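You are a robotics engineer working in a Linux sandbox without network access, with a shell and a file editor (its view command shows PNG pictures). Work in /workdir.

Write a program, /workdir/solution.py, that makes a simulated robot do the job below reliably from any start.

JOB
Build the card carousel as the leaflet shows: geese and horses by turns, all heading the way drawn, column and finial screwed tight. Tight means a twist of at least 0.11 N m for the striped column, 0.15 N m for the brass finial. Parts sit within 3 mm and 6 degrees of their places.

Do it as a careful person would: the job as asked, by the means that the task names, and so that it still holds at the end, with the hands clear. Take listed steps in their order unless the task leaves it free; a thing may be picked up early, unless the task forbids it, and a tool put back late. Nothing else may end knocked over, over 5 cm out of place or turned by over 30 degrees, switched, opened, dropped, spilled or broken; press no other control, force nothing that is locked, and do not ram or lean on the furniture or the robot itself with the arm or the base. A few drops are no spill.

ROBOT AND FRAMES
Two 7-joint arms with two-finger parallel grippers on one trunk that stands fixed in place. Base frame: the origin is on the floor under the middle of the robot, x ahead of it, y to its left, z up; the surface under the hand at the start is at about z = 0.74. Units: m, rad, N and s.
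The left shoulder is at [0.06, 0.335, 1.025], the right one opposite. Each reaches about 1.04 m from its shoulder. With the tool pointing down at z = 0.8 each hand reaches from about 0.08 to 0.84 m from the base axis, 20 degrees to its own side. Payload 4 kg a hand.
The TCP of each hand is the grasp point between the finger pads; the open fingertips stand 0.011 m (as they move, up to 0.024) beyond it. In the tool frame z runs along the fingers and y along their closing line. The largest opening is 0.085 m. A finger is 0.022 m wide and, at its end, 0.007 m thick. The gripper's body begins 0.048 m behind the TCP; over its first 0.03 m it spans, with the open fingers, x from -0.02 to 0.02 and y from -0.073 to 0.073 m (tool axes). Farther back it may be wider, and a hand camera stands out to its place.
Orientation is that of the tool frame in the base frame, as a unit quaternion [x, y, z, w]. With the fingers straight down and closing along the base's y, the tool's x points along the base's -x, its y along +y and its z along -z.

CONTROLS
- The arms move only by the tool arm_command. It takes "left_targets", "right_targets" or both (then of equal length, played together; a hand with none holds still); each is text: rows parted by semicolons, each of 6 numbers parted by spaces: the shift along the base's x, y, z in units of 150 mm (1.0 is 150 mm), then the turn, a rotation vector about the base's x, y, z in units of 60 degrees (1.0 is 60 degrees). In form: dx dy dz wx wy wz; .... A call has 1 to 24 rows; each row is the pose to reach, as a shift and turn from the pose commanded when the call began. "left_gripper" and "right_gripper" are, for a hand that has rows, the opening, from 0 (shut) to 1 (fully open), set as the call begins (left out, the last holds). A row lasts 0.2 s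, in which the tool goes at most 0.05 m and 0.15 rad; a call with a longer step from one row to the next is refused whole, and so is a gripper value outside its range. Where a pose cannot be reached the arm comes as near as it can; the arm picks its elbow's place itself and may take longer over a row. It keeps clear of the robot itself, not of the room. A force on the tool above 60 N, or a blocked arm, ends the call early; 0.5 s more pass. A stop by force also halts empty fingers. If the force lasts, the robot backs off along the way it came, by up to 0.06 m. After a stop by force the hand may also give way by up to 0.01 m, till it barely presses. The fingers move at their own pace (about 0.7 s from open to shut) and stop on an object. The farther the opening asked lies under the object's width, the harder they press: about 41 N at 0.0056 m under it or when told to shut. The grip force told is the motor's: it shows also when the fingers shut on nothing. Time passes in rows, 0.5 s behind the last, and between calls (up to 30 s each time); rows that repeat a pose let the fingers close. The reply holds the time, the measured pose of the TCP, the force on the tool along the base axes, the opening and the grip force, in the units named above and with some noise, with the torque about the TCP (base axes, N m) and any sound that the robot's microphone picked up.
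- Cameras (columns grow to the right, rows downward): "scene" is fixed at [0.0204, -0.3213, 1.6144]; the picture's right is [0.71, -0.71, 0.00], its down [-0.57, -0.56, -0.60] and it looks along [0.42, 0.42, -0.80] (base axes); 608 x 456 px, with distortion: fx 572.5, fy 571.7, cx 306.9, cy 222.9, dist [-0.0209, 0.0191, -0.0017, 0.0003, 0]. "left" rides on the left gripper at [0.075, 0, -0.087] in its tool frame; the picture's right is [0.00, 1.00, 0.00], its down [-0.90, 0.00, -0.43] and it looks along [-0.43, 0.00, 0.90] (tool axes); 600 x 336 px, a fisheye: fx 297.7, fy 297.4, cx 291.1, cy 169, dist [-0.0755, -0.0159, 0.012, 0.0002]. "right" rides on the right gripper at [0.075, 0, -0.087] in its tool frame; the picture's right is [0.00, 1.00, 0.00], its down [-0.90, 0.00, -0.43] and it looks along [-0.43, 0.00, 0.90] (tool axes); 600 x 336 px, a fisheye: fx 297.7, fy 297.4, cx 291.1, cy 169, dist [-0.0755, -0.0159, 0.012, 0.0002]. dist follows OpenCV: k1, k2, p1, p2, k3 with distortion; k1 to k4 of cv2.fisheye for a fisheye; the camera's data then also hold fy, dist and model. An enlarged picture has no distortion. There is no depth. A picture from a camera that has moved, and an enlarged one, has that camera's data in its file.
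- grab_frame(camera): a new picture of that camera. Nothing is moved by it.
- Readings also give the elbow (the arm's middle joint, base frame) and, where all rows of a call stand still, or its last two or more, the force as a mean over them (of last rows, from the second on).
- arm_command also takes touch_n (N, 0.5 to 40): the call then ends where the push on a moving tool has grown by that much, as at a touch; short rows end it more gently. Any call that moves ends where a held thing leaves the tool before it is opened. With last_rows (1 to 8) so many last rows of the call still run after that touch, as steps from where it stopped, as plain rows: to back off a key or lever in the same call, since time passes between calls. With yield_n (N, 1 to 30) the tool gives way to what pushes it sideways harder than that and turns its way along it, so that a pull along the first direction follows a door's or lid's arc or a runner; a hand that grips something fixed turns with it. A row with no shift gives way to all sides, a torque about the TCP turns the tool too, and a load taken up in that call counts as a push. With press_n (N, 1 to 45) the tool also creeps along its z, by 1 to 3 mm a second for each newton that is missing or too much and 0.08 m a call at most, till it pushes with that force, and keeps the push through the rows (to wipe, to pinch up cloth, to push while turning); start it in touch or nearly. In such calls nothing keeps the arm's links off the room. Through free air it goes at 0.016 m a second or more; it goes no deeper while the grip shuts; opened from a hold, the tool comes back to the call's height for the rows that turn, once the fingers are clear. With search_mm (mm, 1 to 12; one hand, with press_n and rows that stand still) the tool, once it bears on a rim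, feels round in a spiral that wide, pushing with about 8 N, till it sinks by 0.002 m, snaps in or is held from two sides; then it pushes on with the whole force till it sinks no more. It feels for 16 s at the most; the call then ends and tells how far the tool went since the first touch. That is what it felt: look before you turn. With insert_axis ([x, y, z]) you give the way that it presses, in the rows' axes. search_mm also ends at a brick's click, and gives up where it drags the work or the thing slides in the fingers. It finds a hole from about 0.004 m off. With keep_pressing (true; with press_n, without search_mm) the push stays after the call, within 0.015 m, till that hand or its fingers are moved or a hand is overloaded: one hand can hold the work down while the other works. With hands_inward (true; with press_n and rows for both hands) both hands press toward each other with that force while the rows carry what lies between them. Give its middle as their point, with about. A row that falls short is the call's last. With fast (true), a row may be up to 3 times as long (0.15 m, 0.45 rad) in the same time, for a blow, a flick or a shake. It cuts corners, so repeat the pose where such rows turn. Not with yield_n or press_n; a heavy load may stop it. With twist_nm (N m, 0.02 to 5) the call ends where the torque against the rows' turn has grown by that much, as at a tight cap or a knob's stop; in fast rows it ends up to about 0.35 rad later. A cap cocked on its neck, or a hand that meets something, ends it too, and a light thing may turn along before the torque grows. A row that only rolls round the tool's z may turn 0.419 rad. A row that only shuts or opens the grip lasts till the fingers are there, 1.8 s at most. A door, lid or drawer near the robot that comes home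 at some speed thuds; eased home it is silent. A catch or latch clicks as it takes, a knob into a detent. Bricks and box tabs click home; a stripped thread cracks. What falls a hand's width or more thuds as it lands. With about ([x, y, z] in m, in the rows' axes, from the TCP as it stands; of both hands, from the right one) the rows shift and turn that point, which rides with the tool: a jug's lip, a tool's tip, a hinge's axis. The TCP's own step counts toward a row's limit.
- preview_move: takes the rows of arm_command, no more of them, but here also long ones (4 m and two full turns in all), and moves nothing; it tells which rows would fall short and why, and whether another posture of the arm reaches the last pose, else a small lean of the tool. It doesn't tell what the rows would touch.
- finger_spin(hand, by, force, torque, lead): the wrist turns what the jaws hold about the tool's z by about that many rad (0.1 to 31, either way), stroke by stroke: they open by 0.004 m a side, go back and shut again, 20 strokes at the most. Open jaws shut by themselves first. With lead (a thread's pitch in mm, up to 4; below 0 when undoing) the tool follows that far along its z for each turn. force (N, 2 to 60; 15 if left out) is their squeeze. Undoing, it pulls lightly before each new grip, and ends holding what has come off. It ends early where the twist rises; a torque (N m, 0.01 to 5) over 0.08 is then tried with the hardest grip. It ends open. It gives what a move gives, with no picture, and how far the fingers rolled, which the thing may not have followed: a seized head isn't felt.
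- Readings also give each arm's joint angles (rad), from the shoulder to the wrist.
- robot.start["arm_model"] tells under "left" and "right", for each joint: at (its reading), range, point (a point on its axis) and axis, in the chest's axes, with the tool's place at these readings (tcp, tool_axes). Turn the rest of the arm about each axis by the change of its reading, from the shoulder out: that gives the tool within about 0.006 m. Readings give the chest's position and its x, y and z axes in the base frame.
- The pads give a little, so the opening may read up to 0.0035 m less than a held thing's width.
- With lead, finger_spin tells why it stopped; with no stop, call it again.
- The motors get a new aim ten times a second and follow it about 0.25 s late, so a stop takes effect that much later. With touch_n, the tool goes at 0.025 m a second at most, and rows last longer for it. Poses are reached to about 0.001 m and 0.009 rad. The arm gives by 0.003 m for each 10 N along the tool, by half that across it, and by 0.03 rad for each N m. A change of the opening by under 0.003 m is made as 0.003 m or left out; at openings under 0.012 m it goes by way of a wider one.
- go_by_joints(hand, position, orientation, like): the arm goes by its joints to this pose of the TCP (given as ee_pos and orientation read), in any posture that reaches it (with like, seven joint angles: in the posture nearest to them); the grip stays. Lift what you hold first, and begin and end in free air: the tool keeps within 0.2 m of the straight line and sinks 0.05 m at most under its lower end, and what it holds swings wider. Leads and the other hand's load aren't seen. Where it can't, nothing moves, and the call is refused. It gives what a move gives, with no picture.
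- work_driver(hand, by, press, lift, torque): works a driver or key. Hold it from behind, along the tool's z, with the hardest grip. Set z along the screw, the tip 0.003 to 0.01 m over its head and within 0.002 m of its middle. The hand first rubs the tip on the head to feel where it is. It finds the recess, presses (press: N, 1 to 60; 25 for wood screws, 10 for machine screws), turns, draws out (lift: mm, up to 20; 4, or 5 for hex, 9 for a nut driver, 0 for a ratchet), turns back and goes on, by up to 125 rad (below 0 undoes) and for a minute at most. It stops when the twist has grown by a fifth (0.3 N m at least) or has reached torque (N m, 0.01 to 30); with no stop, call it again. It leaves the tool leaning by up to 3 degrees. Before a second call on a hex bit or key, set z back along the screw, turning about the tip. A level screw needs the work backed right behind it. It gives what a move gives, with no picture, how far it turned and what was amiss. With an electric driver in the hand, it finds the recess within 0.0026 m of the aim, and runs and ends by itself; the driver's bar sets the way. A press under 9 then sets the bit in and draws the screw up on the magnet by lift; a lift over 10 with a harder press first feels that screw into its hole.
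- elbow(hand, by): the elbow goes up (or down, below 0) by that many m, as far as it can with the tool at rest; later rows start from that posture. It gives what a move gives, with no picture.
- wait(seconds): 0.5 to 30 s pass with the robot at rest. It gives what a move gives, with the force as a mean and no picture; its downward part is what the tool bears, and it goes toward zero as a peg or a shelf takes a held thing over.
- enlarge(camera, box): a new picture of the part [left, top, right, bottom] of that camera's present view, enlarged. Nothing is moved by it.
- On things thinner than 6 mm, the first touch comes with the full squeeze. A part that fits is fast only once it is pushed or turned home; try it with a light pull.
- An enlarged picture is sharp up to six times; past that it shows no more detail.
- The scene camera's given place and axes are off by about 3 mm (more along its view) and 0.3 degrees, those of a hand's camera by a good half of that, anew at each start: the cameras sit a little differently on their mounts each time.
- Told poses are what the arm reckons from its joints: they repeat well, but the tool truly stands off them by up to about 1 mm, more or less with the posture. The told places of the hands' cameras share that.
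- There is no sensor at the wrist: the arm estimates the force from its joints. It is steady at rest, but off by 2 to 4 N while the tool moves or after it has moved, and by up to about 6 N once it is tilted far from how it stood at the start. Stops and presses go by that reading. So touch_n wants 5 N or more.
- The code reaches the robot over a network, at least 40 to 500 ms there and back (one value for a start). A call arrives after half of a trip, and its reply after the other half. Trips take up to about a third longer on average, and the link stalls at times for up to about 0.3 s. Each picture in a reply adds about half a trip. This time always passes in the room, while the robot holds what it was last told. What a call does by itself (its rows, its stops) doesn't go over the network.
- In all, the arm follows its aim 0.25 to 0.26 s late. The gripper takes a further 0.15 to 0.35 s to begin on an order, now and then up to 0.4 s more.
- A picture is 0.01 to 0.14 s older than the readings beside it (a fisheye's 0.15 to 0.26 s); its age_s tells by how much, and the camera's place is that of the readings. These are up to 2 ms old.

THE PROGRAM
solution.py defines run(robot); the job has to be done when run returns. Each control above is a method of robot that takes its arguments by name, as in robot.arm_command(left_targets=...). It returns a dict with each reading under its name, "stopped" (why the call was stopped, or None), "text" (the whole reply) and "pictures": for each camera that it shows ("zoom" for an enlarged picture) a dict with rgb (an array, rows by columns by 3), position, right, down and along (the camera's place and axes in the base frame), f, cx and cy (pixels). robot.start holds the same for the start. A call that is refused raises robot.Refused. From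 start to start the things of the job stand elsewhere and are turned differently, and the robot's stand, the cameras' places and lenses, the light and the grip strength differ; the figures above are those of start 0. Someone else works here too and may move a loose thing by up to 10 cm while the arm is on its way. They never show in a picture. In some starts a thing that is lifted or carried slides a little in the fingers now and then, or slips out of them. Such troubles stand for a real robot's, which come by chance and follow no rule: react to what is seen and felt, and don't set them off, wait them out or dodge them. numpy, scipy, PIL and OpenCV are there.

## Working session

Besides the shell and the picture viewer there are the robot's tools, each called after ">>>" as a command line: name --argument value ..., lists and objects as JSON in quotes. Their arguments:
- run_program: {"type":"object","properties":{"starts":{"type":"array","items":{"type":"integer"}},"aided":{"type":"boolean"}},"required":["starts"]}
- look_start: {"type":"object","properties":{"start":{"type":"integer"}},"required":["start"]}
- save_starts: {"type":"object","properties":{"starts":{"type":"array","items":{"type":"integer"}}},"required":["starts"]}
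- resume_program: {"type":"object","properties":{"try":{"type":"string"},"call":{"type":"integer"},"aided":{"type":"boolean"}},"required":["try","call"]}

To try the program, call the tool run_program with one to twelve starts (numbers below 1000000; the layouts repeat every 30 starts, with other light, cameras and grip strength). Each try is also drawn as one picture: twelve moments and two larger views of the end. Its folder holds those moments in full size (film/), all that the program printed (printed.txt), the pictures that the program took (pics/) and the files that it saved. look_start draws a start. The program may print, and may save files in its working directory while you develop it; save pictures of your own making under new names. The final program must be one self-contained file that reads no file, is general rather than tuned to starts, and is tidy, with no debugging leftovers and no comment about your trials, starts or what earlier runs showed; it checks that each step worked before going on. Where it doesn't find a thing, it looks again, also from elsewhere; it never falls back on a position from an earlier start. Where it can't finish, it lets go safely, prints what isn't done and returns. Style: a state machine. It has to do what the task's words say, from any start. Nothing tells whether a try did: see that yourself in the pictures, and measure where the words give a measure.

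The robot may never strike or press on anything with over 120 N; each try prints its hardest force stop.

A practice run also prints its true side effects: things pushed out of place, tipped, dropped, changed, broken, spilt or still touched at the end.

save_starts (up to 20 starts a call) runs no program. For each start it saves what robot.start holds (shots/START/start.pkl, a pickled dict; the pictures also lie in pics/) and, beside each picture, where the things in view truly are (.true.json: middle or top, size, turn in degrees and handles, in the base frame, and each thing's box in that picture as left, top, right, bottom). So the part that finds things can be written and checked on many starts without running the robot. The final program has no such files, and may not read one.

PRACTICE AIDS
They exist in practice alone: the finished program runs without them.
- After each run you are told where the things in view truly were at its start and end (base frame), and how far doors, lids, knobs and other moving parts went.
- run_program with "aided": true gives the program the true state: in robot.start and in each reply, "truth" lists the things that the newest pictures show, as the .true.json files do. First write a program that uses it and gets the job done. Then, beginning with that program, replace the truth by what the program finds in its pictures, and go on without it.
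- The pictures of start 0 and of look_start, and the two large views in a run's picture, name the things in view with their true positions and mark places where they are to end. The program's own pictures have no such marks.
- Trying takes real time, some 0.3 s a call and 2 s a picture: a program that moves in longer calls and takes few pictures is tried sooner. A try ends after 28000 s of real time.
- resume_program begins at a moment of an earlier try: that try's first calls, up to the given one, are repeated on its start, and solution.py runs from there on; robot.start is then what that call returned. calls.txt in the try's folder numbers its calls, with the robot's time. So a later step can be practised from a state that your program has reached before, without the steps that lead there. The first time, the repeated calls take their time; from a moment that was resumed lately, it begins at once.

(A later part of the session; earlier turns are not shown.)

```bash
cd /workdir && cat src/00_head.py src/10_vision.py src/15_survey.py src/20_shapes.py
```

```text
"""Builds the card carousel of the leaflet, with two arms and their hand cameras.

The program is a state machine that takes each part of the leaflet through the states PICK, MOUNT,
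SCREW and CHECK. Parts are spotted by their colours in wide pictures and measured by their outlines
in enlarged ones. A state that does not work out raises Trouble, which leads to RECOVER.

Lengths are in metres and angles in radians, in the robot's base frame.
"""
from collections import Counter
from dataclasses import dataclass, field, replace
from enum import Enum, auto
from functools import lru_cache, partial
from heapq import heapify, heappop, heappush
from typing import Callable

import cv2
import numpy as np
from scipy.ndimage import gaussian_filter1d
from scipy.optimize import least_squares
from scipy.spatial.transform import Rotation

MM = 0.001
DEG = np.pi / 180
EX, EY, EZ = np.eye(3)

# The workplace.
TABLE_Z, MAT_Z = 0.740, 0.749
MAT_HALF = np.array([165, 390]) * MM
LEAFLET_HALF_WIDTH, LEAFLET_LENGTH, LEAFLET_LEAN = 210 * MM, 305 * MM, 30 * DEG
HOLDER_TOP = MAT_Z + 11 * MM

# The kit.
BASE_RADIUS, BASE_HEIGHT, BASE_BEVEL = 76 * MM, 20 * MM, 2 * MM
SHAFT_RADIUS, SHAFT_BEVEL, SPINDLE_LENGTH, BORE_RADIUS = 4 * MM, 1 * MM, 43 * MM, 4.5 * MM
WASHER_RADIUS, WASHER_HEIGHT = 16 * MM, 4 * MM
DECK_RADIUS, DECK_HEIGHT, DECK_HUB_RADIUS, DECK_HUB_HEIGHT = 70 * MM, 10 * MM, 15 * MM, 16 * MM
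SLOT_CIRCLE, SLOT_LENGTH, SLOT_WIDTH = 52 * MM, 14.6 * MM, 3.3 * MM
COLUMN_RADIUS, COLUMN_HEIGHT, ROD_LENGTH = 15 * MM, 78 * MM, 53 * MM
CANOPY_RADIUS, CANOPY_RIM, CANOPY_HEIGHT = 77.8 * MM, 8 * MM, 48 * MM
CANOPY_HUB_RADIUS, CANOPY_HUB_HEIGHT, CANOPY_SKIRT = 12 * MM, 14 * MM, 5.5 * MM
FINIAL_RADIUS, FINIAL_WAIST, FINIAL_HEIGHT = 12 * MM, 14 * MM, 27 * MM
FINIAL_TOP_RADIUS, FINIAL_BORE = 7 * MM, 2.75 * MM
FIGURE_HEIGHT, FIGURE_THICKNESS, TAB_LENGTH = 91.5 * MM, 3 * MM, 9.6 * MM
FLAG_RADIUS, FLAG_LENGTH = 2.5 * MM, 57 * MM

# Heights in the finished carousel.
BASE_TOP = MAT_Z + BASE_HEIGHT
SPINDLE_TOP = BASE_TOP + SPINDLE_LENGTH
DECK_TOP = BASE_TOP + WASHER_HEIGHT + DECK_HEIGHT
COLUMN_TOP = DECK_TOP + DECK_HUB_HEIGHT + 0.5 * MM + COLUMN_HEIGHT
ROD_TOP = COLUMN_TOP + ROD_LENGTH
CANOPY_TOP = ROD_TOP - 10.5 * MM
FINIAL_TOP = CANOPY_TOP + FINIAL_HEIGHT
FLAG_DEPTH = 13 * MM
THREAD_LENGTH, THREAD_TURNS = 3.5 * MM, 1080 * DEG
UPRIGHT = 2 * DEG  # the greatest lean of a figure that is left as it is

# The robot.
SHOULDER = {"left": np.array([0.06, 0.335, 1.025]), "right": np.array([0.06, -0.335, 1.025])}
UPPER_ARM, FOREARM, WRIST_TO_TCP = 0.4207, 0.3144, 0.3095
FULL_OPENING, FINGER_WIDTH = 85 * MM, 22 * MM


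class Trouble(Exception):
    """A step did not work out."""


# ---------------------------------------------------------------- geometry

def unit(v):
    return np.asarray(v, float) / np.linalg.norm(v, axis=-1, keepdims=True)


def dot(a, b):
    return (a * b).sum(-1)


def heading(angle):
    """The level unit vector at this angle from the base's x."""
    return np.array([np.cos(angle), np.sin(angle), 0.0])


def bearing(v):
    return np.arctan2(v[1], v[0])


def wrap(angle, period=2 * np.pi):
    return (angle + period / 2) % period - period / 2


def angle_about(axis, a, b):
    """The angle from a to b, both square to the axis."""
    return np.arctan2(dot(np.cross(a, b), axis), dot(a, b))


def at_height(point, z):
    return np.array([point[0], point[1], z])


def level_distance(a, b):
    return np.hypot(a[0] - b[0], a[1] - b[1])


def turn(vector):
    """The rotation matrix of a rotation vector."""
    return cv2.Rodrigues(np.asarray(vector, float))[0]


def turn_vector(matrix):
    return Rotation.from_matrix(matrix).as_rotvec()


def turn_onto(a, b):
    """The least rotation that takes direction a to direction b."""
    axis = np.cross(unit(a), unit(b))
    sine = np.linalg.norm(axis)
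    return turn(axis / max(sine, 1e-12) * np.arctan2(sine, unit(a) @ unit(b)))


def turns(vectors):
    return Rotation.from_rotvec(vectors).as_matrix()


def turn_between(a, b):
    return np.arccos(np.clip(((a.R * b.R).sum((-1, -2)) - 1) / 2, -1, 1))


def tool_axes(yaw, tilt=0.0):
    """Fingers down, camera towards the robot; leant by tilt to the camera's side, then yawed."""
    return turn(yaw * EZ) @ turn(-tilt * EY) @ np.diag([-1.0, 1.0, -1.0])


def millimetres(*values):
    return np.array(values, float) * MM


def degrees(start, stop, step):
    return np.arange(start, stop, step) * DEG


class Pose:
    """A rigid frame: its origin p and the matrix R whose columns are its axes."""

    def __init__(self, p=(0, 0, 0), R=np.eye(3)):
        self.p, self.R = np.array(p, float), np.array(R, float)

    @staticmethod
    def stack(poses):
        """Many poses as one, so that they can be multiplied from the right at once."""
        return Pose([pose.p for pose in poses], [pose.R for pose in poses])

    def __getitem__(self, index):
        return Pose(self.p[index], self.R[index])

    def __matmul__(self, other):
        return Pose(self.p + self.R @ other.p, self.R @ other.R)

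    def point(self, local):
        return self.p + np.asarray(local, float) @ self.R.T

    def inverse(self):
        back = np.linalg.inv(self.R)
        return Pose(-back @ self.p, back)

    def shifted(self, by):
        return Pose(self.p + by, self.R)

    def turned(self, vector, pivot):
        rotation = turn(vector)
        return Pose(pivot + rotation @ (self.p - pivot), rotation @ self.R)

    def nudged(self, six):
        """Shifted and turned a little in its own axes."""
        return self @ Pose(six[:3], turn(six[3:]))

    def spun(self, angle):
        """Turned about the upright through its origin."""
        return self.turned(angle * EZ, self.p)

    def erect(self):
        """Turned the least way that makes z point up."""
        return Pose(self.p, turn_onto(self.R[:, 2], EZ) @ self.R)

    @property
    def lean(self):
        return np.arccos(np.clip(self.R[2, 2], -1, 1))

    @property
    def yaw(self):
        return bearing(self.R[:, 1]) - np.pi / 2


CAMERA = Pose([0.075, 0.0, -0.0877], turn(-25.47 * DEG * EY) @ turn(90 * DEG * EZ))  # in the tool's axes




# ---------------------------------------------------------------- pictures

def through_fisheye(local, distortion):
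    """Where points in a fisheye camera's axes are seen, in focal lengths from the picture's middle."""
    angle = np.minimum(np.arctan2(np.hypot(local[..., 0], local[..., 1]), local[..., 2]), 1.4)
    bent = angle * np.polyval(np.append(distortion[::-1], 1), angle ** 2)
    return bent[..., None] * unit(local[..., :2] + 1e-9)


class View:
    """A picture of a hand's camera, whole (a fisheye) or enlarged, with the poses of camera and tool."""

    def __init__(self, picture, mount_error):
        self.rgb = picture["rgb"].astype(np.float32)
        axes = np.array([picture["right"], picture["down"], picture["along"]]).T
        self.told = Pose(picture["position"], Rotation.from_matrix(axes).as_matrix())
        self.tool = self.told @ CAMERA.inverse()
        self.f = picture["f"]
        self.middle = np.array([picture["cx"], picture["cy"]])
        self.fisheye = picture["dist"] if picture.get("model") == "fisheye" else None
        self.set_mount(mount_error)

    def set_mount(self, mount_error):
        self.camera = self.told.nudged(mount_error)
        self.eye = self.camera.p

    def project(self, points):
        local = (np.asarray(points) - self.eye) @ self.camera.R
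        if self.fisheye is not None:
            return self.f * through_fisheye(local, self.fisheye) + self.middle
        return self.f * local[..., :2] / np.maximum(local[..., 2:], 1e-3) + self.middle

    def pixels_per_metre(self, point):
        return self.f / max((point - self.eye) @ self.camera.R[:, 2], 1e-3)

    def sample(self, pixels, image=None):
        """The values at these pixels; NaN outside the picture."""
        image = self.rgb if image is None else image
        flat = np.asarray(pixels, np.float32).reshape(-1, 2)
        padded = np.pad(flat, ((0, -len(flat) % 1024), (0, 0))).reshape(-1, 1024, 2)
        values = cv2.remap(image, padded, None, cv2.INTER_LINEAR, borderValue=(np.nan,) * 4)
        return values.reshape((-1,) + image.shape[2:])[:len(flat)].reshape(np.shape(pixels)[:-1] + image.shape[2:])

    def colours(self, points):
        return self.sample(self.project(points))

    def blind(self, points):
        """Takes out of the picture what lies behind the body that these points span."""
        ahead = points[(points - self.eye) @ self.camera.R[:, 2] > 10 * MM]
        hidden = np.zeros(self.rgb.shape[:2], np.uint8)
        if len(ahead) > 2:
            cv2.fillConvexPoly(hidden, cv2.convexHull(self.project(ahead).astype(np.int32)), 1)
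        self.rgb[hidden > 0] = np.nan


# ---------------------------------------------------------------- outlines
# An outline is an array (n, 2, 3): points on the edges of a part, each with its edge's direction.
# A shape is a function that gives a part's outline as an eye sees it, both in the part's frame.

def arc(centre, radius, count, start=0.0, end=2 * np.pi):
    angle = start + (np.arange(count) + 0.5) * (end - start) / count
    outward = np.stack([np.cos(angle), np.sin(angle), 0 * angle], 1)
    return np.stack([np.asarray(centre) + radius * outward, np.cross(EZ, outward)], 1)


def circle(z, radius, count):
    return arc(z * EZ, radius, count)


def line(a, b, count):
    a, b = np.asarray(a, float), np.asarray(b, float)
    share = (np.arange(count)[:, None] + 0.5) / count
    return np.stack([a + share * (b - a), np.tile(unit(b - a), (count, 1))], 1)


def polygon(corners, spacing):
    """The edges from corner to corner."""
    return np.concatenate([line(a, b, max(1, int(np.linalg.norm(b - a) / spacing)))
                           for a, b in zip(corners[:-1], corners[1:])])


def flanks(eye, radius, low, high, count, narrowing=0.0):
    """The two sides of a cylinder or cone about z, as seen from the eye; none if it is seen end on."""
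    off_axis, at_eye = np.hypot(eye[0], eye[1]), radius - narrowing * (eye[2] - low) / (high - low)
    if off_axis < abs(at_eye) + 0.1 * abs(eye[2] - high):
        return np.zeros((0, 2, 3))
    sides = [heading(bearing(eye) + sign * np.arccos(at_eye / off_axis)) for sign in (-1, 1)]
    return np.concatenate([line(radius * side + low * EZ, (radius - narrowing) * side + high * EZ, count)
                           for side in sides])


def facing_arc(eye, z, radius, count, far=False, half_span=75 * DEG):
    """The part of a circle about z that is nearest to the eye, or farthest from it."""
    middle = bearing(eye) + (np.pi if far else 0.0)
    return arc(z * EZ, radius, count, middle - half_span, middle + half_span)


def steepness(eye, z):
    """The tangent of the angle at which the eye looks down on the point of the axis at this height."""
    return (eye[2] - z) / max(np.hypot(eye[0], eye[1]), MM)


def rim(eye, z, radius, count, side=1):
    """The upper or lower rim of a cylinder about z: all of it if its face is well seen, else its near side."""
    return circle(z, radius, 2 * count) if side * steepness(eye, z) > 0.3 else facing_arc(eye, z, radius, count)


def placed(outline, pose):
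    return np.stack([pose.point(outline[:, 0]), outline[:, 1] @ pose.R.T], 1)


def moved(shape, pose):
    back = pose.inverse()
    return lambda eye: placed(shape(back.point(eye)), pose)


def raised(shape, z):
    return moved(shape, Pose(z * EZ))


def joined(*shapes):
    return lambda eye: np.concatenate([shape(eye) for shape in shapes])


def seen_outline(shape, pose, view):
    return moved(shape, pose)(view.eye)


def leeway(x=0.0, y=0.0, z=0.0, about=(0, 0, 0)):
    """How far a pose may be off: three shifts in millimetres and three turns in degrees."""
    return np.append(millimetres(x, y, z), np.array(about) * DEG)


def image_normals(view, points, directions):
    """Where edges are in the picture, and the directions along them and across them."""
    pixels = view.project(points)
    along = unit(view.project(points + 1e-4 * directions) - pixels + 1e-12)
    return pixels, along, along[..., ::-1] * [1, -1]


class Edges:
    """For each point of an outline, the picture's edge that lies across it within reach (pixels)."""

    def __init__(self, view, outline, reach):
        pixels, along, self.normals = image_normals(view, outline[:, 0], outline[:, 1])
        steps = np.arange(-reach - 2.5, reach + 2.51, 0.5)
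        grid = (pixels[:, None, None] + steps[:, None, None] * self.normals[:, None, None]
                + np.array([-1.5, 0, 1.5])[:, None] * along[:, None, None])
        profile = np.sqrt(view.sample(grid).mean(2) + 8)
        slope = np.linalg.norm(gaussian_filter1d(profile, 2, axis=1, order=1), axis=2)[:, 4:-4]
        steps = steps[4:-4]
        self.in_view = np.isfinite(slope).all(1)
        slope = np.nan_to_num(slope)
        peak = (slope[:, 1:-1] >= slope[:, :-2]) & (slope[:, 1:-1] > slope[:, 2:])
        merit = peak * np.minimum(slope[:, 1:-1], 0.5) * (1 - 0.5 * (steps[1:-1] / reach) ** 2)
        best, rows = merit.argmax(1) + 1, np.arange(len(pixels))
        before, top, after = (slope[rows, best + k] for k in (-1, 0, 1))
        offset = steps[best] + 0.25 * (before - after) / np.minimum(before - 2 * top + after, -1e-9)
        self.found = self.in_view & peak.any(1) & (top > 0.05)
        self.pixels = pixels + np.where(self.found, offset, 0)[:, None] * self.normals

    def misfit(self, view, outline):
        return ((view.project(outline[:, 0]) - self.pixels) * self.normals).sum(1)[self.found]


def softened(misfits):
    """Misfits for a sum of squares in which those far above 1 count for little."""
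    return np.sign(misfits) * np.sqrt(np.log1p(misfits ** 2))


def fit(views, shape, pose, freedom, frame):
    """Fits a part's outline to the edges close by.

    freedom holds how far the pose may be off, as three shifts and three turns in the frame's axes
    and about its origin. Several views may each be a little off, as the arm's told poses are.
    Returns the pose and the share of the outline that has an edge on it.
    """
    free = np.flatnonzero(freedom)
    in_frame, slack = frame.inverse() @ pose, 0.15 * MM * (len(views) > 1)

    def posed(values):
        six = np.zeros(6)
        six[free] = values[:len(free)] * freedom[free]
        return frame.nudged(six) @ in_frame

    def as_seen(values):
        pose, slips = posed(values), slack * values[len(free):].reshape(-1, 2)
        return [pose.shifted(view.camera.R[:, :2] @ slip) for view, slip in zip(views, slips)]

    def misfits(values):
        return np.concatenate([e.misfit(v, placed(o, p)) for v, o, e, p in zip(views, outlines, edges, as_seen(values))])

    values, scale = np.zeros(len(free) + 2 * len(views)), np.mean([view.pixels_per_metre(pose.p) for view in views])
    for reach in (1.5 * MM, 0.7 * MM, 0.4 * MM):
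        span, poses = max(2.0, np.ceil(reach * scale)), as_seen(values)
< truncated lines 393-415 >
..., self.across) * normals[..., :1]
                 + self.view.sample(pixels, self.down) * normals[..., 1:])
        strength = np.nan_to_num(np.sqrt(dot(slope, slope)), nan=0.05)
        return (strength / (strength + 0.3)).mean(1)


def find(views, shape, guess, spans, frame=None, blank=None):
    """Finds a part by its outline; returns its pose and the share of the outline that has an edge on it.

    spans holds how far the guess may be off, as three shifts and three turns in the axes of the frame
    (or of the guess) and about its origin. blank is a further outline, on which no edges should lie.
    A swarm of poses is sifted on ever sharper pictures, and the best of them is fitted.
    """
    frame, spans = frame or guess, np.asarray(spans, float)
    in_frame, random = frame.inverse() @ guess, np.random.default_rng(0)
    size = np.linalg.norm(in_frame.point(shape(guess.inverse().point(views[0].eye))[:, 0]), axis=1).max()
    sweeps = spans * np.repeat([1, 0.6 * size], 3)
    free = np.flatnonzero(spans)
    count = 30 * int(np.clip(np.prod(sweeps[free] / (2.5 * MM)), 10 * len(free), 150))
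    coarse = min((np.prod(2 * sweeps[free]) / count) ** (1 / len(free)), 4 * MM)
    swarm, best = random.uniform(-1, 1, (count, 6)), guess
    for step in np.geomspace(coarse, min(coarse, 0.4 * MM), 2 * len(free)):
        poses = Pose(frame.point(swarm[:, :3] * spans[:3]), frame.R @ turns(swarm[:, 3:] * spans[3:])) @ in_frame
        scores = np.zeros(count)
        for view in views:
            slopes, eye = Slopes(view, frame.p, step / 2), best.inverse().point(view.eye)
            scores += slopes.along(shape(eye)[::1 + (step > MM)], poses)
            scores -= 0.4 * slopes.along(blank(eye), poses) if blank else 0
        fittest = np.argsort(-scores)[:count // 30]
        best, swarm = poses[fittest[0]], np.tile(swarm[fittest], (30, 1))
        steps = random.normal(size=(count, 6)) * step / np.maximum(sweeps, step) * (np.arange(count) >= len(fittest))[:, None]
        swarm = np.clip(swarm + steps * random.uniform(0, 1.5, (count, 1)), -1, 1)
        leaps = np.arange(2 * count // 3, count)
        swarm[leaps, random.choice(free, len(leaps))] = random.uniform(-1, 1, len(leaps))
    return fit(views, shape, best, np.minimum(spans / 2, np.repeat([3 * MM, 3 * DEG], 3)), best @ in_frame.inverse())


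def grid(step, *spans):
    """Shifts on a grid that reaches to either side along each of the spanning vectors."""
    shifts = np.zeros((1, 3))
    for span in spans:
        count = round(np.linalg.norm(span) / step)
        shifts = (shifts[:, None] + np.arange(-count, count + 1)[:, None] * step * unit(span)).reshape(-1, 3)
    return shifts
# ---------------------------------------------------------------- the survey

WORK_AREA = ((0.13, 0.97), (-0.60, 0.56))
CELL = 2 * MM
PLAIN_TINTS = [(0.07, -0.02), (0.16, -0.165), (-0.35, -0.05)]  # of paper, table and base


def above(value, limit, softness=0.05):
    return np.clip(0.5 + (value - limit) / (2 * softness), 0, 1)


def tints(rgb):
    """Lightness, and red and blue against green, all as logarithms."""
    logs = np.log(rgb + 5)
    return logs.mean(-1), logs[..., 0] - logs[..., 1], logs[..., 2] - logs[..., 1]


def colour_cast(views):
    """A camera's colour cast: the shift that lays the tints of paper, table and base on ones that it often sees."""
    rgb = np.concatenate([v.rgb[(unhidden(v) > 0) & (np.abs(v.rgb.max(2) - 165) < 85)] for v in views])
    bins = np.arange(-1.005, 1, 0.01)
    often = np.log1p(cv2.GaussianBlur(np.histogram2d(*tints(rgb)[1:], [bins, bins])[0], (0, 0), 1))
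    casts = grid(0.01, 0.2 * EX, 0.2 * EY)[:, :2]
    return casts[sum(often[tuple(np.digitize(casts + tint, bins).T - 1)] for tint in PLAIN_TINTS).argmax()]


def unhidden(view):
    """1 where a whole picture shows the room, 0 at the open fingers and the dark border."""
    down, across = np.indices(view.rgb.shape[:2]) - view.middle[::-1, None, None]
    fingers = (down > 0.1 * view.f) & (np.abs(across) > 0.27 * view.f)
    return (~fingers & (np.hypot(across, down) < 0.9 * view.f)).astype(np.float32)


def colour_layers(view, cast):
    """For each colour of the kit, how far each pixel shows it."""
    light, red, blue = tints(view.rgb)
    red, blue = red - cast[0], blue - cast[1]
    lit, glaring = above(view.rgb.max(2), 30, 10) * unhidden(view), above(view.rgb[..., 1], 235, 12)
    green = above(-red, 0.12) * above(-blue, -0.1) * above(blue, -0.25) * lit
    mat_light = np.median(light[green > 0.5]) if (green > 0.5).any() else 0.0
    layers = {
        "green": green,
        "mint": green * above(light - mat_light - 2.5 * (red + 0.23), 0.38, 0.12),
        "blue": above(blue, 0.12) * above(blue - red, 0.2),
        "red": above(red, 0.42, 0.1) * above(blue, -0.02),
        "pink": above(red, 0.16) * above(blue, -0.08),
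        "white": above(-np.abs(red), -0.14) * above(-np.abs(blue), -0.13),
        "wood": above(red, 0.02) * above(-blue, 0.1),
        "yellow": above(red, -0.02) * above(-blue, 0.2 - 0.1 * glaring) * above(-blue - red, 0.02),
        "gold": above(red, -0.02) * above(-blue, 0.4, 0.12) * above(-blue - red, 0.15),
    }
    return {"any": unhidden(view), **{name: (layer * lit).astype(np.float32) for name, layer in layers.items()}}


def any_of(layers, colours):
    return np.minimum(sum(layers[colour] for colour in colours.split()), 1)


class Patch:
    """Points of a part, of which at least a share show one of some colours (or, if not wanted, none of them)."""

    def __init__(self, colours, points, share=1.0, wanted=True):
        self.colours, self.points = colours, np.atleast_2d(points)
        self.share, self.wanted = share, wanted

    def merit(self, share):
        """From the share of its points that show the colours."""
        return 0.02 + 0.98 * np.minimum((share if self.wanted else 1 - share) / self.share, 1)


class Survey:
    """Whole pictures from several places, laid together over the work area at any height."""

    def __init__(self, views, casts):
        self.views = views
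        self.layers = [colour_layers(view, cast) for view, cast in zip(views, casts)]
        self.coarse = [np.arange(low, high, 4 * CELL) for low, high in WORK_AREA]
        self.size = tuple(4 * len(axis) for axis in self.coarse)
        self.corner = np.array([low for low, _ in WORK_AREA]) - 1.5 * CELL
        self.maps = {}

    def level(self, colours, z):
        """A map over x and y of how far these colours are seen at a height."""
        step = int(round((z - MAT_Z) / (4 * MM)))
        if (colours, step) not in self.maps:
            x, y = np.meshgrid(*self.coarse, indexing="ij")
            plane = np.stack([x, y, np.full_like(x, MAT_Z + step * 4 * MM)], -1)
            shown, seen = np.zeros((2,) + self.size, np.float32)
            for view, layers in zip(self.views, self.layers):
                at = cv2.resize(view.project(plane).astype(np.float32), self.size[::-1])
                shown += cv2.remap(any_of(layers, colours), at, None, cv2.INTER_LINEAR)
                seen += cv2.remap(layers["any"], at, None, cv2.INTER_LINEAR)
            self.maps[colours, step] = (255 * shown / np.maximum(seen, 1)).astype(np.uint8)
        return self.maps[colours, step]

    def match(self, patches, pose):
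        """A map of how well the patches fit, for every shift of the pose in x and y."""
        total = np.ones(self.size, np.float32)
        for patch in patches:
            shown, seen = np.zeros((2,) + self.size, np.uint16)
            for point in pose.point(patch.points):
                offsets = np.round(point[:2] / CELL).astype(int)
                to = tuple(slice(max(-k, 0), n - max(k, 0)) for k, n in zip(offsets, self.size))
                source = tuple(slice(max(k, 0), n - max(-k, 0)) for k, n in zip(offsets, self.size))
                shown[to] += self.level(patch.colours, point[2])[source]
                seen[to] += self.level("any", point[2])[source]
            total *= patch.merit(shown / np.maximum(seen, np.float32(0.6 * 255 * len(patch.points))))
        return total

    def search(self, patches, attitudes, likelihood=None, count=1, apart=30 * MM):
        """The best places of a part as (merit, pose), best first.

        attitudes are poses over the origin; likelihood tells of points how well the part may be there.
        """
        best, which = np.zeros(self.size, np.float32), np.zeros(self.size, int)
        for k, attitude in enumerate(attitudes):
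            merit = cv2.GaussianBlur(self.match(patches, attitude), (0, 0), 0.7)
            which[merit > best] = k
            best = np.maximum(best, merit)
        places = np.dstack([*(np.indices(self.size) * CELL + self.corner[:, None, None]), np.zeros(self.size)])
        if likelihood:
            best *= likelihood(places)
        found = []
        for _ in range(count):
            cell = np.unravel_index(best.argmax(), self.size)
            found.append((best[cell], attitudes[which[cell]].shifted(places[cell])))
            cv2.circle(best, (int(cell[1]), int(cell[0])), int(apart / CELL), 0, -1)
        return found




# ---------------------------------------------------------------- the parts' shapes
# A part's origin is the middle of its foot, and its z points up as it is mounted.

def base_shape(eye):
    return circle(BASE_HEIGHT - BASE_BEVEL, BASE_RADIUS, 120)


def shaft_shape(eye):
    """The tip of the spindle or of the column's rod, with the origin at its end."""
    return np.concatenate([circle(-SHAFT_BEVEL, SHAFT_RADIUS, 20), flanks(eye, SHAFT_RADIUS, -10 * MM, -2 * MM, 8)])


def washer_shape(eye):
    return np.concatenate([circle(WASHER_HEIGHT, WASHER_RADIUS, 40), circle(WASHER_HEIGHT, BORE_RADIUS, 16)])


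def slot_shape(eye):
    """A slot in the deck, in the frame of the figure that stands in it."""
    corners = np.array([(1, 1), (-1, 1), (-1, -1), (1, -1), (1, 1)]) * [SLOT_LENGTH / 2, SLOT_WIDTH / 2]
    return polygon(np.column_stack([corners, np.full(5, TAB_LENGTH)]), 2 * MM)


# The figures' seats in the deck's frame: they head anticlockwise, as seen from above.
SEATS = [Pose(SLOT_CIRCLE * heading(a) + (DECK_HEIGHT - TAB_LENGTH) * EZ).spun(a + np.pi / 2) for a in degrees(0, 360, 60)]


def disc_shape(eye):
    """The deck without its slots."""
    hub_top = DECK_HEIGHT + DECK_HUB_HEIGHT
    return np.concatenate([circle(DECK_HEIGHT, DECK_RADIUS, 70), circle(hub_top, DECK_HUB_RADIUS, 24)])


deck_shape = joined(disc_shape, *[moved(slot_shape, seat) for seat in SEATS])


def column_shape(eye):
    tip = COLUMN_HEIGHT + ROD_LENGTH - SHAFT_BEVEL
    hidden = np.clip(-COLUMN_RADIUS * steepness(eye, COLUMN_HEIGHT), 0, 40 * MM)
    return np.concatenate([rim(eye, 0, COLUMN_RADIUS, 12, -1), flanks(eye, COLUMN_RADIUS, 0, COLUMN_HEIGHT, 16),
                           rim(eye, COLUMN_HEIGHT, COLUMN_RADIUS, 12), rim(eye, tip, SHAFT_RADIUS, 6),
                           flanks(eye, SHAFT_RADIUS, COLUMN_HEIGHT + hidden + 2 * MM, tip - MM, 10)])


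def canopy_shape(eye):
    return np.concatenate([circle(CANOPY_RIM, CANOPY_RADIUS, 70), circle(CANOPY_HEIGHT, CANOPY_HUB_RADIUS, 24),
                           circle(CANOPY_HEIGHT, BORE_RADIUS, 12)])


def socket_shape(eye):
    """The finial's top with the hole for the flag, with the origin in the hole's mouth."""
    return np.concatenate([circle(0, FINIAL_TOP_RADIUS, 20), circle(0, FINIAL_BORE, 16)])


def finial_shape(eye):
    top_seen = steepness(eye, FINIAL_HEIGHT) > 0.3
    return np.concatenate([rim(eye, 0, FINIAL_RADIUS, 14, -1), flanks(eye, FINIAL_RADIUS, 0, FINIAL_WAIST, 6),
                           flanks(eye, FINIAL_RADIUS, FINIAL_WAIST, FINIAL_HEIGHT, 6, FINIAL_RADIUS - FINIAL_TOP_RADIUS),
                           rim(eye, FINIAL_HEIGHT, FINIAL_TOP_RADIUS, 10),
                           circle(FINIAL_HEIGHT, FINIAL_BORE, 12)[:12 * top_seen]])


def in_plane(*corners):
    """Points in the plane of a flat part, from millimetres along its x and z."""
    return np.array([(x, 0, z) for x, z in corners]) * MM


def card(corners, thickness=3.2 * MM, spacing=2.5 * MM):
    """The shape of a flat piece; its edge runs anticlockwise through the corners, seen from -y."""
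    edge = polygon(corners, spacing)

    def shape(eye):
        edge_seen = dot(np.cross(edge[:, 1], -EY), eye - edge[:, 0]) > 0
        return np.concatenate([placed(edge[edge_seen | (side * eye[1] > thickness / 2)], Pose(side * thickness / 2 * EY))
                               for side in (-1, 1)])
    return shape


LOWER_POLE = in_plane((11, 9.6), (11, 14.1), (3.5, 14.1), (3.5, 37))
lower_pole_shape = joined(card(LOWER_POLE, spacing=1.5 * MM), card(LOWER_POLE[::-1] * [-1, 1, 1], spacing=1.5 * MM))
upper_pole_shape = card(in_plane((3.5, 59), (3.5, 101.1), (-3.5, 101.1), (-3.5, 59)))
GOOSE_BODY = in_plane((-22.9, 58.1), (-19.6, 49.1), (-18.7, 45.1), (-16.3, 41.4), (-10.4, 38.2), (-2.2, 36.9), (5, 38.3),
                      (10.9, 42), (13.3, 46.5), (12.1, 51.2), (15, 58.5), (14.5, 65.2), (17.1, 66.7), (22.9, 67.5),
                      (16, 72.2), (13.4, 73.4), (9, 72), (7.9, 68.8), (8.9, 59.5), (7, 55), (3.6, 56.4), (-3.1, 57.3),
                      (-10.4, 56.2), (-16.3, 53), (-22.9, 58.1))
HORSE_BODY = in_plane((-20.6, 42.1), (-16.5, 47.6), (-13.8, 44.1), (-20.7, 29.3), (-18.4, 27.3), (-13.3, 35.6),
                      (-10.9, 42.9), (-1.9, 41), (8.1, 43.2), (13.9, 40.2), (13.1, 31.8), (15.2, 30.4), (16.7, 31.7),
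                      (17.9, 42.2), (12.1, 45.5), (12.9, 48.7), (12.4, 51.8), (15.3, 60.1), (20.7, 57.9), (23.5, 61.2),
                      (21.6, 64), (13.4, 69), (10, 74.2), (9, 67.4), (7.5, 64.7), (4.7, 56.4), (-2.1, 57.1), (-9, 56.5),
                      (-14.4, 54), (-17.3, 54), (-23.2, 44.3), (-20.6, 42.1))


def tab_shape(eye):
    """The foot of a figure, seen edge on."""
    side = np.sign(eye[0])
    tip = millimetres((5.5, -1.5, 2.5), (5.5, -0.6, 0), (5.5, 0.6, 0), (5.5, 1.5, 2.5)) * [side, 1, 1]
    tip[[0, 3], 0] = 7 * MM * side
    sides = [line(millimetres(11 * side, y, 9.6), millimetres(11 * side, y, 14.1), 5) for y in (-1.6, 1.6)]
    return np.concatenate([polygon(tip, 0.4 * MM)] + sides)


def beyond_tab(eye):
    """Where the sides of a figure seen edge on would run on, past its tab."""
    x = 5.5 * np.sign(eye[0])
    return np.concatenate([line(millimetres(x, y, -1), millimetres(x, y, -5), 5) for y in (-1.5, 1.5)])


def flag_shape(eye):
    pennant = card(in_plane((2.5, 23.9), (25.5, 31.9), (2.5, 39.9)), 1.2 * MM, 2 * MM)
    return np.concatenate([flanks(eye, FLAG_RADIUS, 13 * MM, FLAG_LENGTH - 2 * MM, 14), pennant(eye),
                           facing_arc(eye, FLAG_LENGTH - MM, FLAG_RADIUS, 8, far=eye[2] > FLAG_LENGTH)])


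def flag_foot_shape(eye):
    return np.concatenate([flanks(eye, FLAG_RADIUS, 2 * MM, 20 * MM, 10), facing_arc(eye, 1.5 * MM, FLAG_RADIUS, 12)])


def beyond_flag_foot(eye):
    return flanks(eye, FLAG_RADIUS, -6 * MM, -2 * MM, 5)
```

```bash
cd /workdir && sed -n 188,218p src/10_vision.py; cat src/25_kinds.py
```

```text
    def as_seen(values):
        pose, slips = posed(values), slack * values[len(free):].reshape(-1, 2)
        return [pose.shifted(view.camera.R[:, :2] @ slip) for view, slip in zip(views, slips)]

    def misfits(values):
        return np.concatenate([e.misfit(v, placed(o, p)) for v, o, e, p in zip(views, outlines, edges, as_seen(values))])

    values, scale = np.zeros(len(free) + 2 * len(views)), np.mean([view.pixels_per_metre(pose.p) for view in views])
    for reach in (1.5 * MM, 0.7 * MM, 0.4 * MM):
        span, poses = max(2.0, np.ceil(reach * scale)), as_seen(values)
        outlines = [shape(pose.inverse().point(view.eye)) for view, pose in zip(views, poses)]
        edges = [Edges(view, placed(outline, pose), span) for view, outline, pose in zip(views, outlines, poses)]
        values = least_squares(lambda x: np.append(softened(misfits(x) / max(0.5, 0.2 * span)), x), values, max_nfev=25).x
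    on_edge = np.abs(misfits(values)) < max(0.9, 0.2 * MM * scale)
    return posed(values), on_edge.sum() / sum(max(e.in_view.sum(), 0.6 * len(e.in_view)) for e in edges)


class Slopes:
    """A picture's changes of colour, blurred over a length at some point."""

    def __init__(self, view, point, length):
        self.view = view
        blur = max(1.0, length * view.pixels_per_metre(point))
        smooth = cv2.GaussianBlur(np.sqrt(np.nan_to_num(view.rgb) + 8), (0, 0), blur)
        hidden = cv2.dilate(np.isnan(view.rgb[..., :1]).astype(np.uint8), np.ones((2 * int(blur) + 1,) * 2))
        smooth[hidden > 0] = np.nan
        self.across, self.down = (cv2.Sobel(smooth, cv2.CV_32F, dx, 1 - dx) * blur / 8 for dx in (1, 0))

    def along(self, outline, poses):
        """How well the outline lies on edges at each of the stacked poses, from 0 to 1."""
        points, directions = (outline[:, k] @ poses.R.transpose(0, 2, 1) for k in (0, 1))


# ---------------------------------------------------------------- the kinds of parts

class Prism:
    """A solid along z: a rectangle with these half sides, widened all round by the radius."""

    def __init__(self, low, high, radius=0.0, half=(0, 0), x=0.0):
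        self.low, self.high, self.radius, self.half, self.x = low, high, radius, np.array(half), x

    def distance(self, points):
        """How far points lie outside it."""
        x, y, z = points.T
        x, y = np.maximum(np.abs(x - self.x) - self.half[0], 0), np.maximum(np.abs(y) - self.half[1], 0)
        beside = np.maximum(np.sqrt(x * x + y * y) - self.radius, 0)
        beyond = np.maximum(np.maximum(self.low - z, z - self.high), 0)
        return np.sqrt(beside * beside + beyond * beyond)

    def surface(self, spacing=12 * MM):
        corners = np.array([(1, 1, 0), (-1, 1, 0), (-1, -1, 0), (1, -1, 0), (1, 1, 0)]) * np.append(self.half, 0)
        rim = (ring(0, self.radius, max(8, int(6 * self.radius / spacing))) if self.radius
               else np.concatenate([corners[1:], polygon(corners, spacing)[:, 0]]))
        levels = np.linspace(self.low, self.high, int((self.high - self.low) / (1.5 * spacing)) + 2)
        return np.concatenate([rim + [self.x, 0, z] for z in levels])


def ring(z, radius, count):
    return circle(z, radius, count)[:, 0]


def rings(count, *levels):
    """Points on circles about z, each given in millimetres as its height and radius."""
    return np.concatenate([ring(z * MM, radius * MM, count) for z, radius in levels])


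def on_axis(*heights):
    return np.outer(heights, EZ) * MM


def fingertip_reach(opening):
    """How far the fingertips stand beyond the TCP; they swing out on a link as they shut."""
    return np.sqrt(57.5 ** 2 - (opening / MM / 2 - 5.5) ** 2) * MM - 33 * MM


@dataclass
class Grip:
    """A way to hold a part."""
    tool: Pose      # in the part's frame
    width: float
    opening: float  # of the fingers before they shut, and after they let go
    dislike: float = 0.0


def grips(width, lowest, inset, tilts, yaws=range(0, 360, 15), x=0.0):
    """Grips on a thing this wide with no finger lower than lowest.

    The tool's axis meets the upright through x at inset behind the fingertips. The first tilt is liked best.
    """
    choices, opening = [], width + (14 * MM if width < 10 * MM else 12 * MM)
    for tilt in np.array(tilts) * DEG:
        z = lowest + inset * np.cos(tilt) + FINGER_WIDTH / 2 * abs(np.sin(tilt))
        back = Pose((inset - fingertip_reach(width)) * EZ)
        choices += [Grip(Pose([x, 0, z], tool_axes(yaw * DEG, tilt)) @ back, width, opening,
                         0.7 * abs(tilt - tilts[0] * DEG)) for yaw in yaws]
    return choices


LAID = Pose(R=turn(90 * DEG * EY))  # a round part on its side, with its top towards x
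ROUND_ROLLS = [(1.5 * abs(roll), roll) for roll in degrees(-30, 31, 10)]
FACES = [(0.0, -90 * DEG), (0.0, 90 * DEG)]


def lying_grips(width, along, depth, rolls=ROUND_ROLLS, spare=12 * MM, dislike=0.0):
    """Grips on a part that lies on its side: upright ones, and such that can stand it up.

    The fingers reach below its axis by the depth, and come down with this much to spare between them.
    rolls are their turns about that axis, each with its dislike.
    """
    return [Grip(LAID.inverse() @ grip.tool.turned(roll * EX, np.zeros(3)), width, width + spare,
                 dislike + 0.3 * grip.dislike + cost)
            for yaw, tilts in ((0, (-45, -55, -35, -20, 0, 15, 30)), (180, (0, -30, -15, 20)))
            for grip in grips(width, -depth, 0.7 * depth, tilts, (yaw,), along) for cost, roll in rolls]


def edge_grips(width, along, dislike=0.0):
    """Grips on the edges of a flat part that lies on either face; the deeper, the better."""
    return [grip for depth in millimetres(3, 2.2, 1.5, 0.8)
            for grip in lying_grips(width, along, depth, FACES, 8 * MM, dislike + 0.3 - 100 * depth)]


@dataclass(eq=False)
class Kind:
    """What is known of a part before it is seen."""
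    name: str
    shape: Callable
    patches: list                       # its colours, as it stands
    solids: list                        # its bulk
    seat: float                         # the height of its foot in the carousel
    rests: tuple = (MAT_Z,)             # heights at which its foot may be found
    period: float = 0.0                 # the turn after which it looks alike; 0 if it is round
    width: float = 0.0                  # between the fingers
    grips: list = field(default_factory=list)
    lying_grips: list = field(default_factory=list)
    lying_patches: list = None          # its colours as it lies, if they differ
    socket: Callable = None             # the shape of what it is put on or in, with the origin at the mouth
    mouth: float = 0.0                  # the height of that mouth
    foot: Callable = None               # for a slim part, the shape of the end that goes in
    beyond_foot: Callable = None
    twist: float = 0.0                  # the least twist that counts as tight, in N m

    def __post_init__(self):
        self.surface = np.concatenate([solid.surface() for solid in self.solids])
        self.thread = THREAD_LENGTH if self.twist else 0.0
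        self.height = self.surface[:, 2].max()
        self.middle = self.height / 2 * EZ
        self.size = np.linalg.norm(self.surface - self.middle, axis=1).max()
        self.radius = np.linalg.norm(self.surface[:, :2], axis=1).max()

    def standing(self, step):
        """The ways in which it may stand over the origin, by steps of turn."""
        return [Pose(z * EZ).spun(yaw) for z in self.rests for yaw in np.arange(0, self.period or step, step)]

    def lying(self, step, floors):
        """The ways in which it may lie with its middle over the origin."""
        faces = [roll for _, roll in FACES] if self.foot else [0.0]
        return [Pose((z + self.width / 2) * EZ).spun(yaw) @ LAID @ Pose(-self.middle).spun(face)
                for z in floors for yaw in np.arange(0, 2 * np.pi, step) for face in faces if self.lying_grips]

    def guesses(self, spotted):
        """How it may be placed where it was spotted, each with its leeway about its middle; the likeliest first."""
        middle, sector, spin = spotted.point(self.middle), 60 * DEG, 32 if self.period else 0
        yaws = sector * np.array([0, 3, 1, -1, 2, -2] if self.period > sector else [0])
        standing = [(Pose(at_height(middle, z)).spun(spotted.yaw + yaw), leeway(10, 10, 0, (0, 0, spin)))
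                    for z in sorted(self.rests, key=lambda z: abs(z - spotted.p[2])) for yaw in yaws]
        if spotted.lean < 45 * DEG:
            tipped = [(spotted, leeway(10, 10, 12, (20, 20, spin)))]
            upright = tipped + standing if spotted.p[2] > HOLDER_TOP + 5 * MM else standing + tipped
        elif self.foot:
            return [(spotted @ Pose(R=turn(flip * EZ)), leeway(8, 12, 8, (25, 12, 35))) for flip in (0, np.pi)]
        else:
            upright = [(spotted, leeway(6, 10, 0.17 * self.height / MM, (12, 12, 0)))] + standing
        lying = [] if self.foot else self.lying(sector, (MAT_Z,))
        return upright + [(pose.shifted(at_height(middle, 0)), leeway(8, 10, 10, (32, 25, 0))) for pose in lying]


def figure(name, body, colour, points):
    own = [Patch(colour, points, 0.7), Patch("gold yellow", on_axis(24, 32, 68, 80, 94), 0.6),
           Patch("white pink", in_plane((-12, 68), (-14, 80), (14, 86)), wanted=False)]
    in_holder = [Patch("wood", millimetres((12, 6, 10), (-12, 6, 10), (12, -6, 10), (-12, -6, 10))),
                 Patch("white pink wood", rings(8, (30, 30)), 0.8, wanted=False)]
    face_up = [Patch(colour, in_plane((-3, 5), (3, 5)), 0.4),
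               Patch("gold", in_plane((-11, 21), (11, 21), (-11, 90), (11, 90), (0, 110)), wanted=False)]
    solids = [Prism(0, TAB_LENGTH + FIGURE_HEIGHT, half=millimetres(3.5, 1.5)),
              Prism(27 * MM, 74 * MM, half=millimetres(23, 1.5))]
    return Kind(name, joined(lower_pole_shape, upper_pole_shape, card(body)), own + in_holder, solids, DECK_TOP - TAB_LENGTH,
                rests=(HOLDER_TOP - TAB_LENGTH,), period=2 * np.pi, width=FIGURE_THICKNESS,
                grips=grips(FIGURE_THICKNESS, 76 * MM, 17 * MM, (30, 20, 25, 35), (0, 180)),
                lying_grips=edge_grips(7 * MM, 88 * MM) + edge_grips(22 * MM, 12 * MM, 0.3), lying_patches=own + face_up,
                socket=raised(slot_shape, -TAB_LENGTH), mouth=DECK_TOP, foot=tab_shape, beyond_foot=beyond_tab)


BASE = Kind(
    "base", base_shape,
    [Patch("mint", np.concatenate([rings(16, (20, 70)), rings(4, (20, 35))])),
     Patch("mint", rings(16, (20, 83)), wanted=False), Patch("gold yellow", on_axis(35, 45, 55), 0.6)],
    [Prism(0, BASE_HEIGHT, BASE_RADIUS), Prism(BASE_HEIGHT, BASE_HEIGHT + SPINDLE_LENGTH, SHAFT_RADIUS)], MAT_Z)

WASHER = Kind(
    "washer", washer_shape,
    [Patch("blue", rings(8, (4, 11))), Patch("blue", rings(8, (4, 22)), wanted=False)],
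    [Prism(0, WASHER_HEIGHT, WASHER_RADIUS)], BASE_TOP, rests=(MAT_Z + 8 * MM, MAT_Z),
    width=2 * WASHER_RADIUS, grips=grips(2 * WASHER_RADIUS, 0.3 * MM, 0, (0,)), socket=shaft_shape, mouth=SPINDLE_TOP)

DECK = Kind(
    "deck", deck_shape,
    [Patch("yellow", np.concatenate([rings(16, (10, 64)), rings(6, (10, 32))])),
     Patch("yellow", rings(16, (10, 78)), wanted=False)],
    [Prism(0, DECK_HEIGHT, DECK_RADIUS), Prism(DECK_HEIGHT, DECK_HEIGHT + DECK_HUB_HEIGHT, DECK_HUB_RADIUS)],
    BASE_TOP + WASHER_HEIGHT, period=60 * DEG, width=2 * DECK_HUB_RADIUS,
    grips=grips(2 * DECK_HUB_RADIUS, DECK_HEIGHT + 2 * MM, 6 * MM, (0, -10, -20)), socket=shaft_shape, mouth=SPINDLE_TOP)

COLUMN = Kind(
    "column", column_shape,
    [Patch("red pink white", rings(4, (5, 8), (26, 8), (51, 8), (76, 8))),
     Patch("red", rings(5, (11, 7), (41, 7), (71, 7)), 0.3), Patch("gold", on_axis(92, 99, 106, 113, 120, 127), 0.6),
     Patch("red pink", np.concatenate([rings(4, (21, 32), (61, 32)), on_axis(-14, 99, 107)]), wanted=False)],
    [Prism(0, COLUMN_HEIGHT, COLUMN_RADIUS), Prism(COLUMN_HEIGHT, COLUMN_HEIGHT + ROD_LENGTH, SHAFT_RADIUS)],
    COLUMN_TOP - COLUMN_HEIGHT, width=2 * COLUMN_RADIUS,
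    grips=grips(2 * COLUMN_RADIUS, COLUMN_HEIGHT - 11 * MM, 0, (0,)),
    lying_grips=(lying_grips(2 * COLUMN_RADIUS, 58 * MM, 13 * MM)
                 + lying_grips(2 * COLUMN_RADIUS, 58 * MM, 9 * MM, dislike=0.3)
                 + lying_grips(2 * SHAFT_RADIUS, COLUMN_HEIGHT + 27 * MM, 11 * MM, dislike=0.8)
                 + lying_grips(2 * COLUMN_RADIUS, 50 * MM, 5 * MM, spare=6 * MM, dislike=1.0)
                 + lying_grips(2 * COLUMN_RADIUS, 25 * MM, 5 * MM, spare=6 * MM, dislike=1.2)),
    socket=shaft_shape, mouth=SPINDLE_TOP, twist=0.11)

GOOSE = figure("goose", GOOSE_BODY, "white", in_plane((-15, 46), (-8, 41), (5, 43), (8, 50), (11.5, 62), (12, 70)))
HORSE = figure("horse", HORSE_BODY, "pink", in_plane((-10, 50), (-2, 46), (7, 49), (11, 60), (17, 63), (-15, 36)))

CANOPY = Kind(
    "canopy", canopy_shape,
    [Patch("red pink white", np.concatenate([rings(16, (9, 72)), rings(7, (23, 40))])),
     Patch("red", rings(19, (14, 60)), 0.4), Patch("red", rings(19, (6, 86)), wanted=False),
     Patch("yellow", rings(4, (48, 8)), 0.6)],
    [Prism(0, 12 * MM, CANOPY_RADIUS), Prism(12 * MM, 22 * MM, 62 * MM), Prism(22 * MM, 32 * MM, 40 * MM),
     Prism(32 * MM, CANOPY_HEIGHT, CANOPY_HUB_RADIUS)],
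    CANOPY_TOP - CANOPY_HEIGHT, width=2 * CANOPY_HUB_RADIUS,
    grips=grips(2 * CANOPY_HUB_RADIUS, CANOPY_HEIGHT - CANOPY_HUB_HEIGHT + 1 * MM, 6 * MM, (0, -10, -20)),
    socket=raised(shaft_shape, CANOPY_SKIRT), mouth=ROD_TOP - CANOPY_SKIRT)

FINIAL = Kind(
    "finial", finial_shape,
    [Patch("gold yellow", np.concatenate([rings(6, (7, 7)), rings(3, (21, 4))])), Patch("gold", rings(6, (9, 6)), 0.5),
     Patch("yellow wood", rings(10, (7, 21)), wanted=False)],
    [Prism(0, FINIAL_WAIST, FINIAL_RADIUS), Prism(FINIAL_WAIST, FINIAL_HEIGHT, FINIAL_TOP_RADIUS)],
    CANOPY_TOP, width=2 * FINIAL_RADIUS, grips=grips(2 * FINIAL_RADIUS, 2 * MM, 0, (0,)),
    lying_grips=lying_grips(2 * FINIAL_RADIUS, 13 * MM, 9 * MM), socket=shaft_shape, mouth=ROD_TOP, twist=0.15)

FLAG_PATCHES = [Patch("blue", in_plane((6, 29.5), (6, 34.5), (12, 32)), 0.5), Patch("wood", on_axis(18, 26, 34, 42, 50), 0.6)]
FLAG = Kind(
    "flag", flag_shape,
    FLAG_PATCHES + [Patch("wood", rings(6, (11, 8))), Patch("wood blue", rings(8, (11, 26)), 0.8, wanted=False)],
    [Prism(0, FLAG_LENGTH, FLAG_RADIUS), Prism(24 * MM, 40 * MM, half=millimetres(12, 1), x=14 * MM)],
    FINIAL_TOP - FLAG_DEPTH, period=2 * np.pi, width=2 * FLAG_RADIUS,
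    grips=grips(2 * FLAG_RADIUS, 36 * MM, 12 * MM, (20, 10, 30), (0, 180)),
    lying_grips=edge_grips(2 * FLAG_RADIUS, 45 * MM) + edge_grips(2 * FLAG_RADIUS, 9 * MM, 0.3),
    lying_patches=FLAG_PATCHES + [Patch("wood", on_axis(4, 11), 0.5),
                                  Patch("blue", in_plane((-7, 30), (14, 19), (14, 42)), wanted=False)],
    socket=socket_shape, mouth=FINIAL_TOP, foot=flag_foot_shape, beyond_foot=beyond_flag_foot)

FIGURES = (GOOSE, HORSE)
STEPS = [WASHER, DECK, COLUMN] + 3 * [GOOSE] + 3 * [HORSE] + [CANOPY, FINIAL, FLAG]
```

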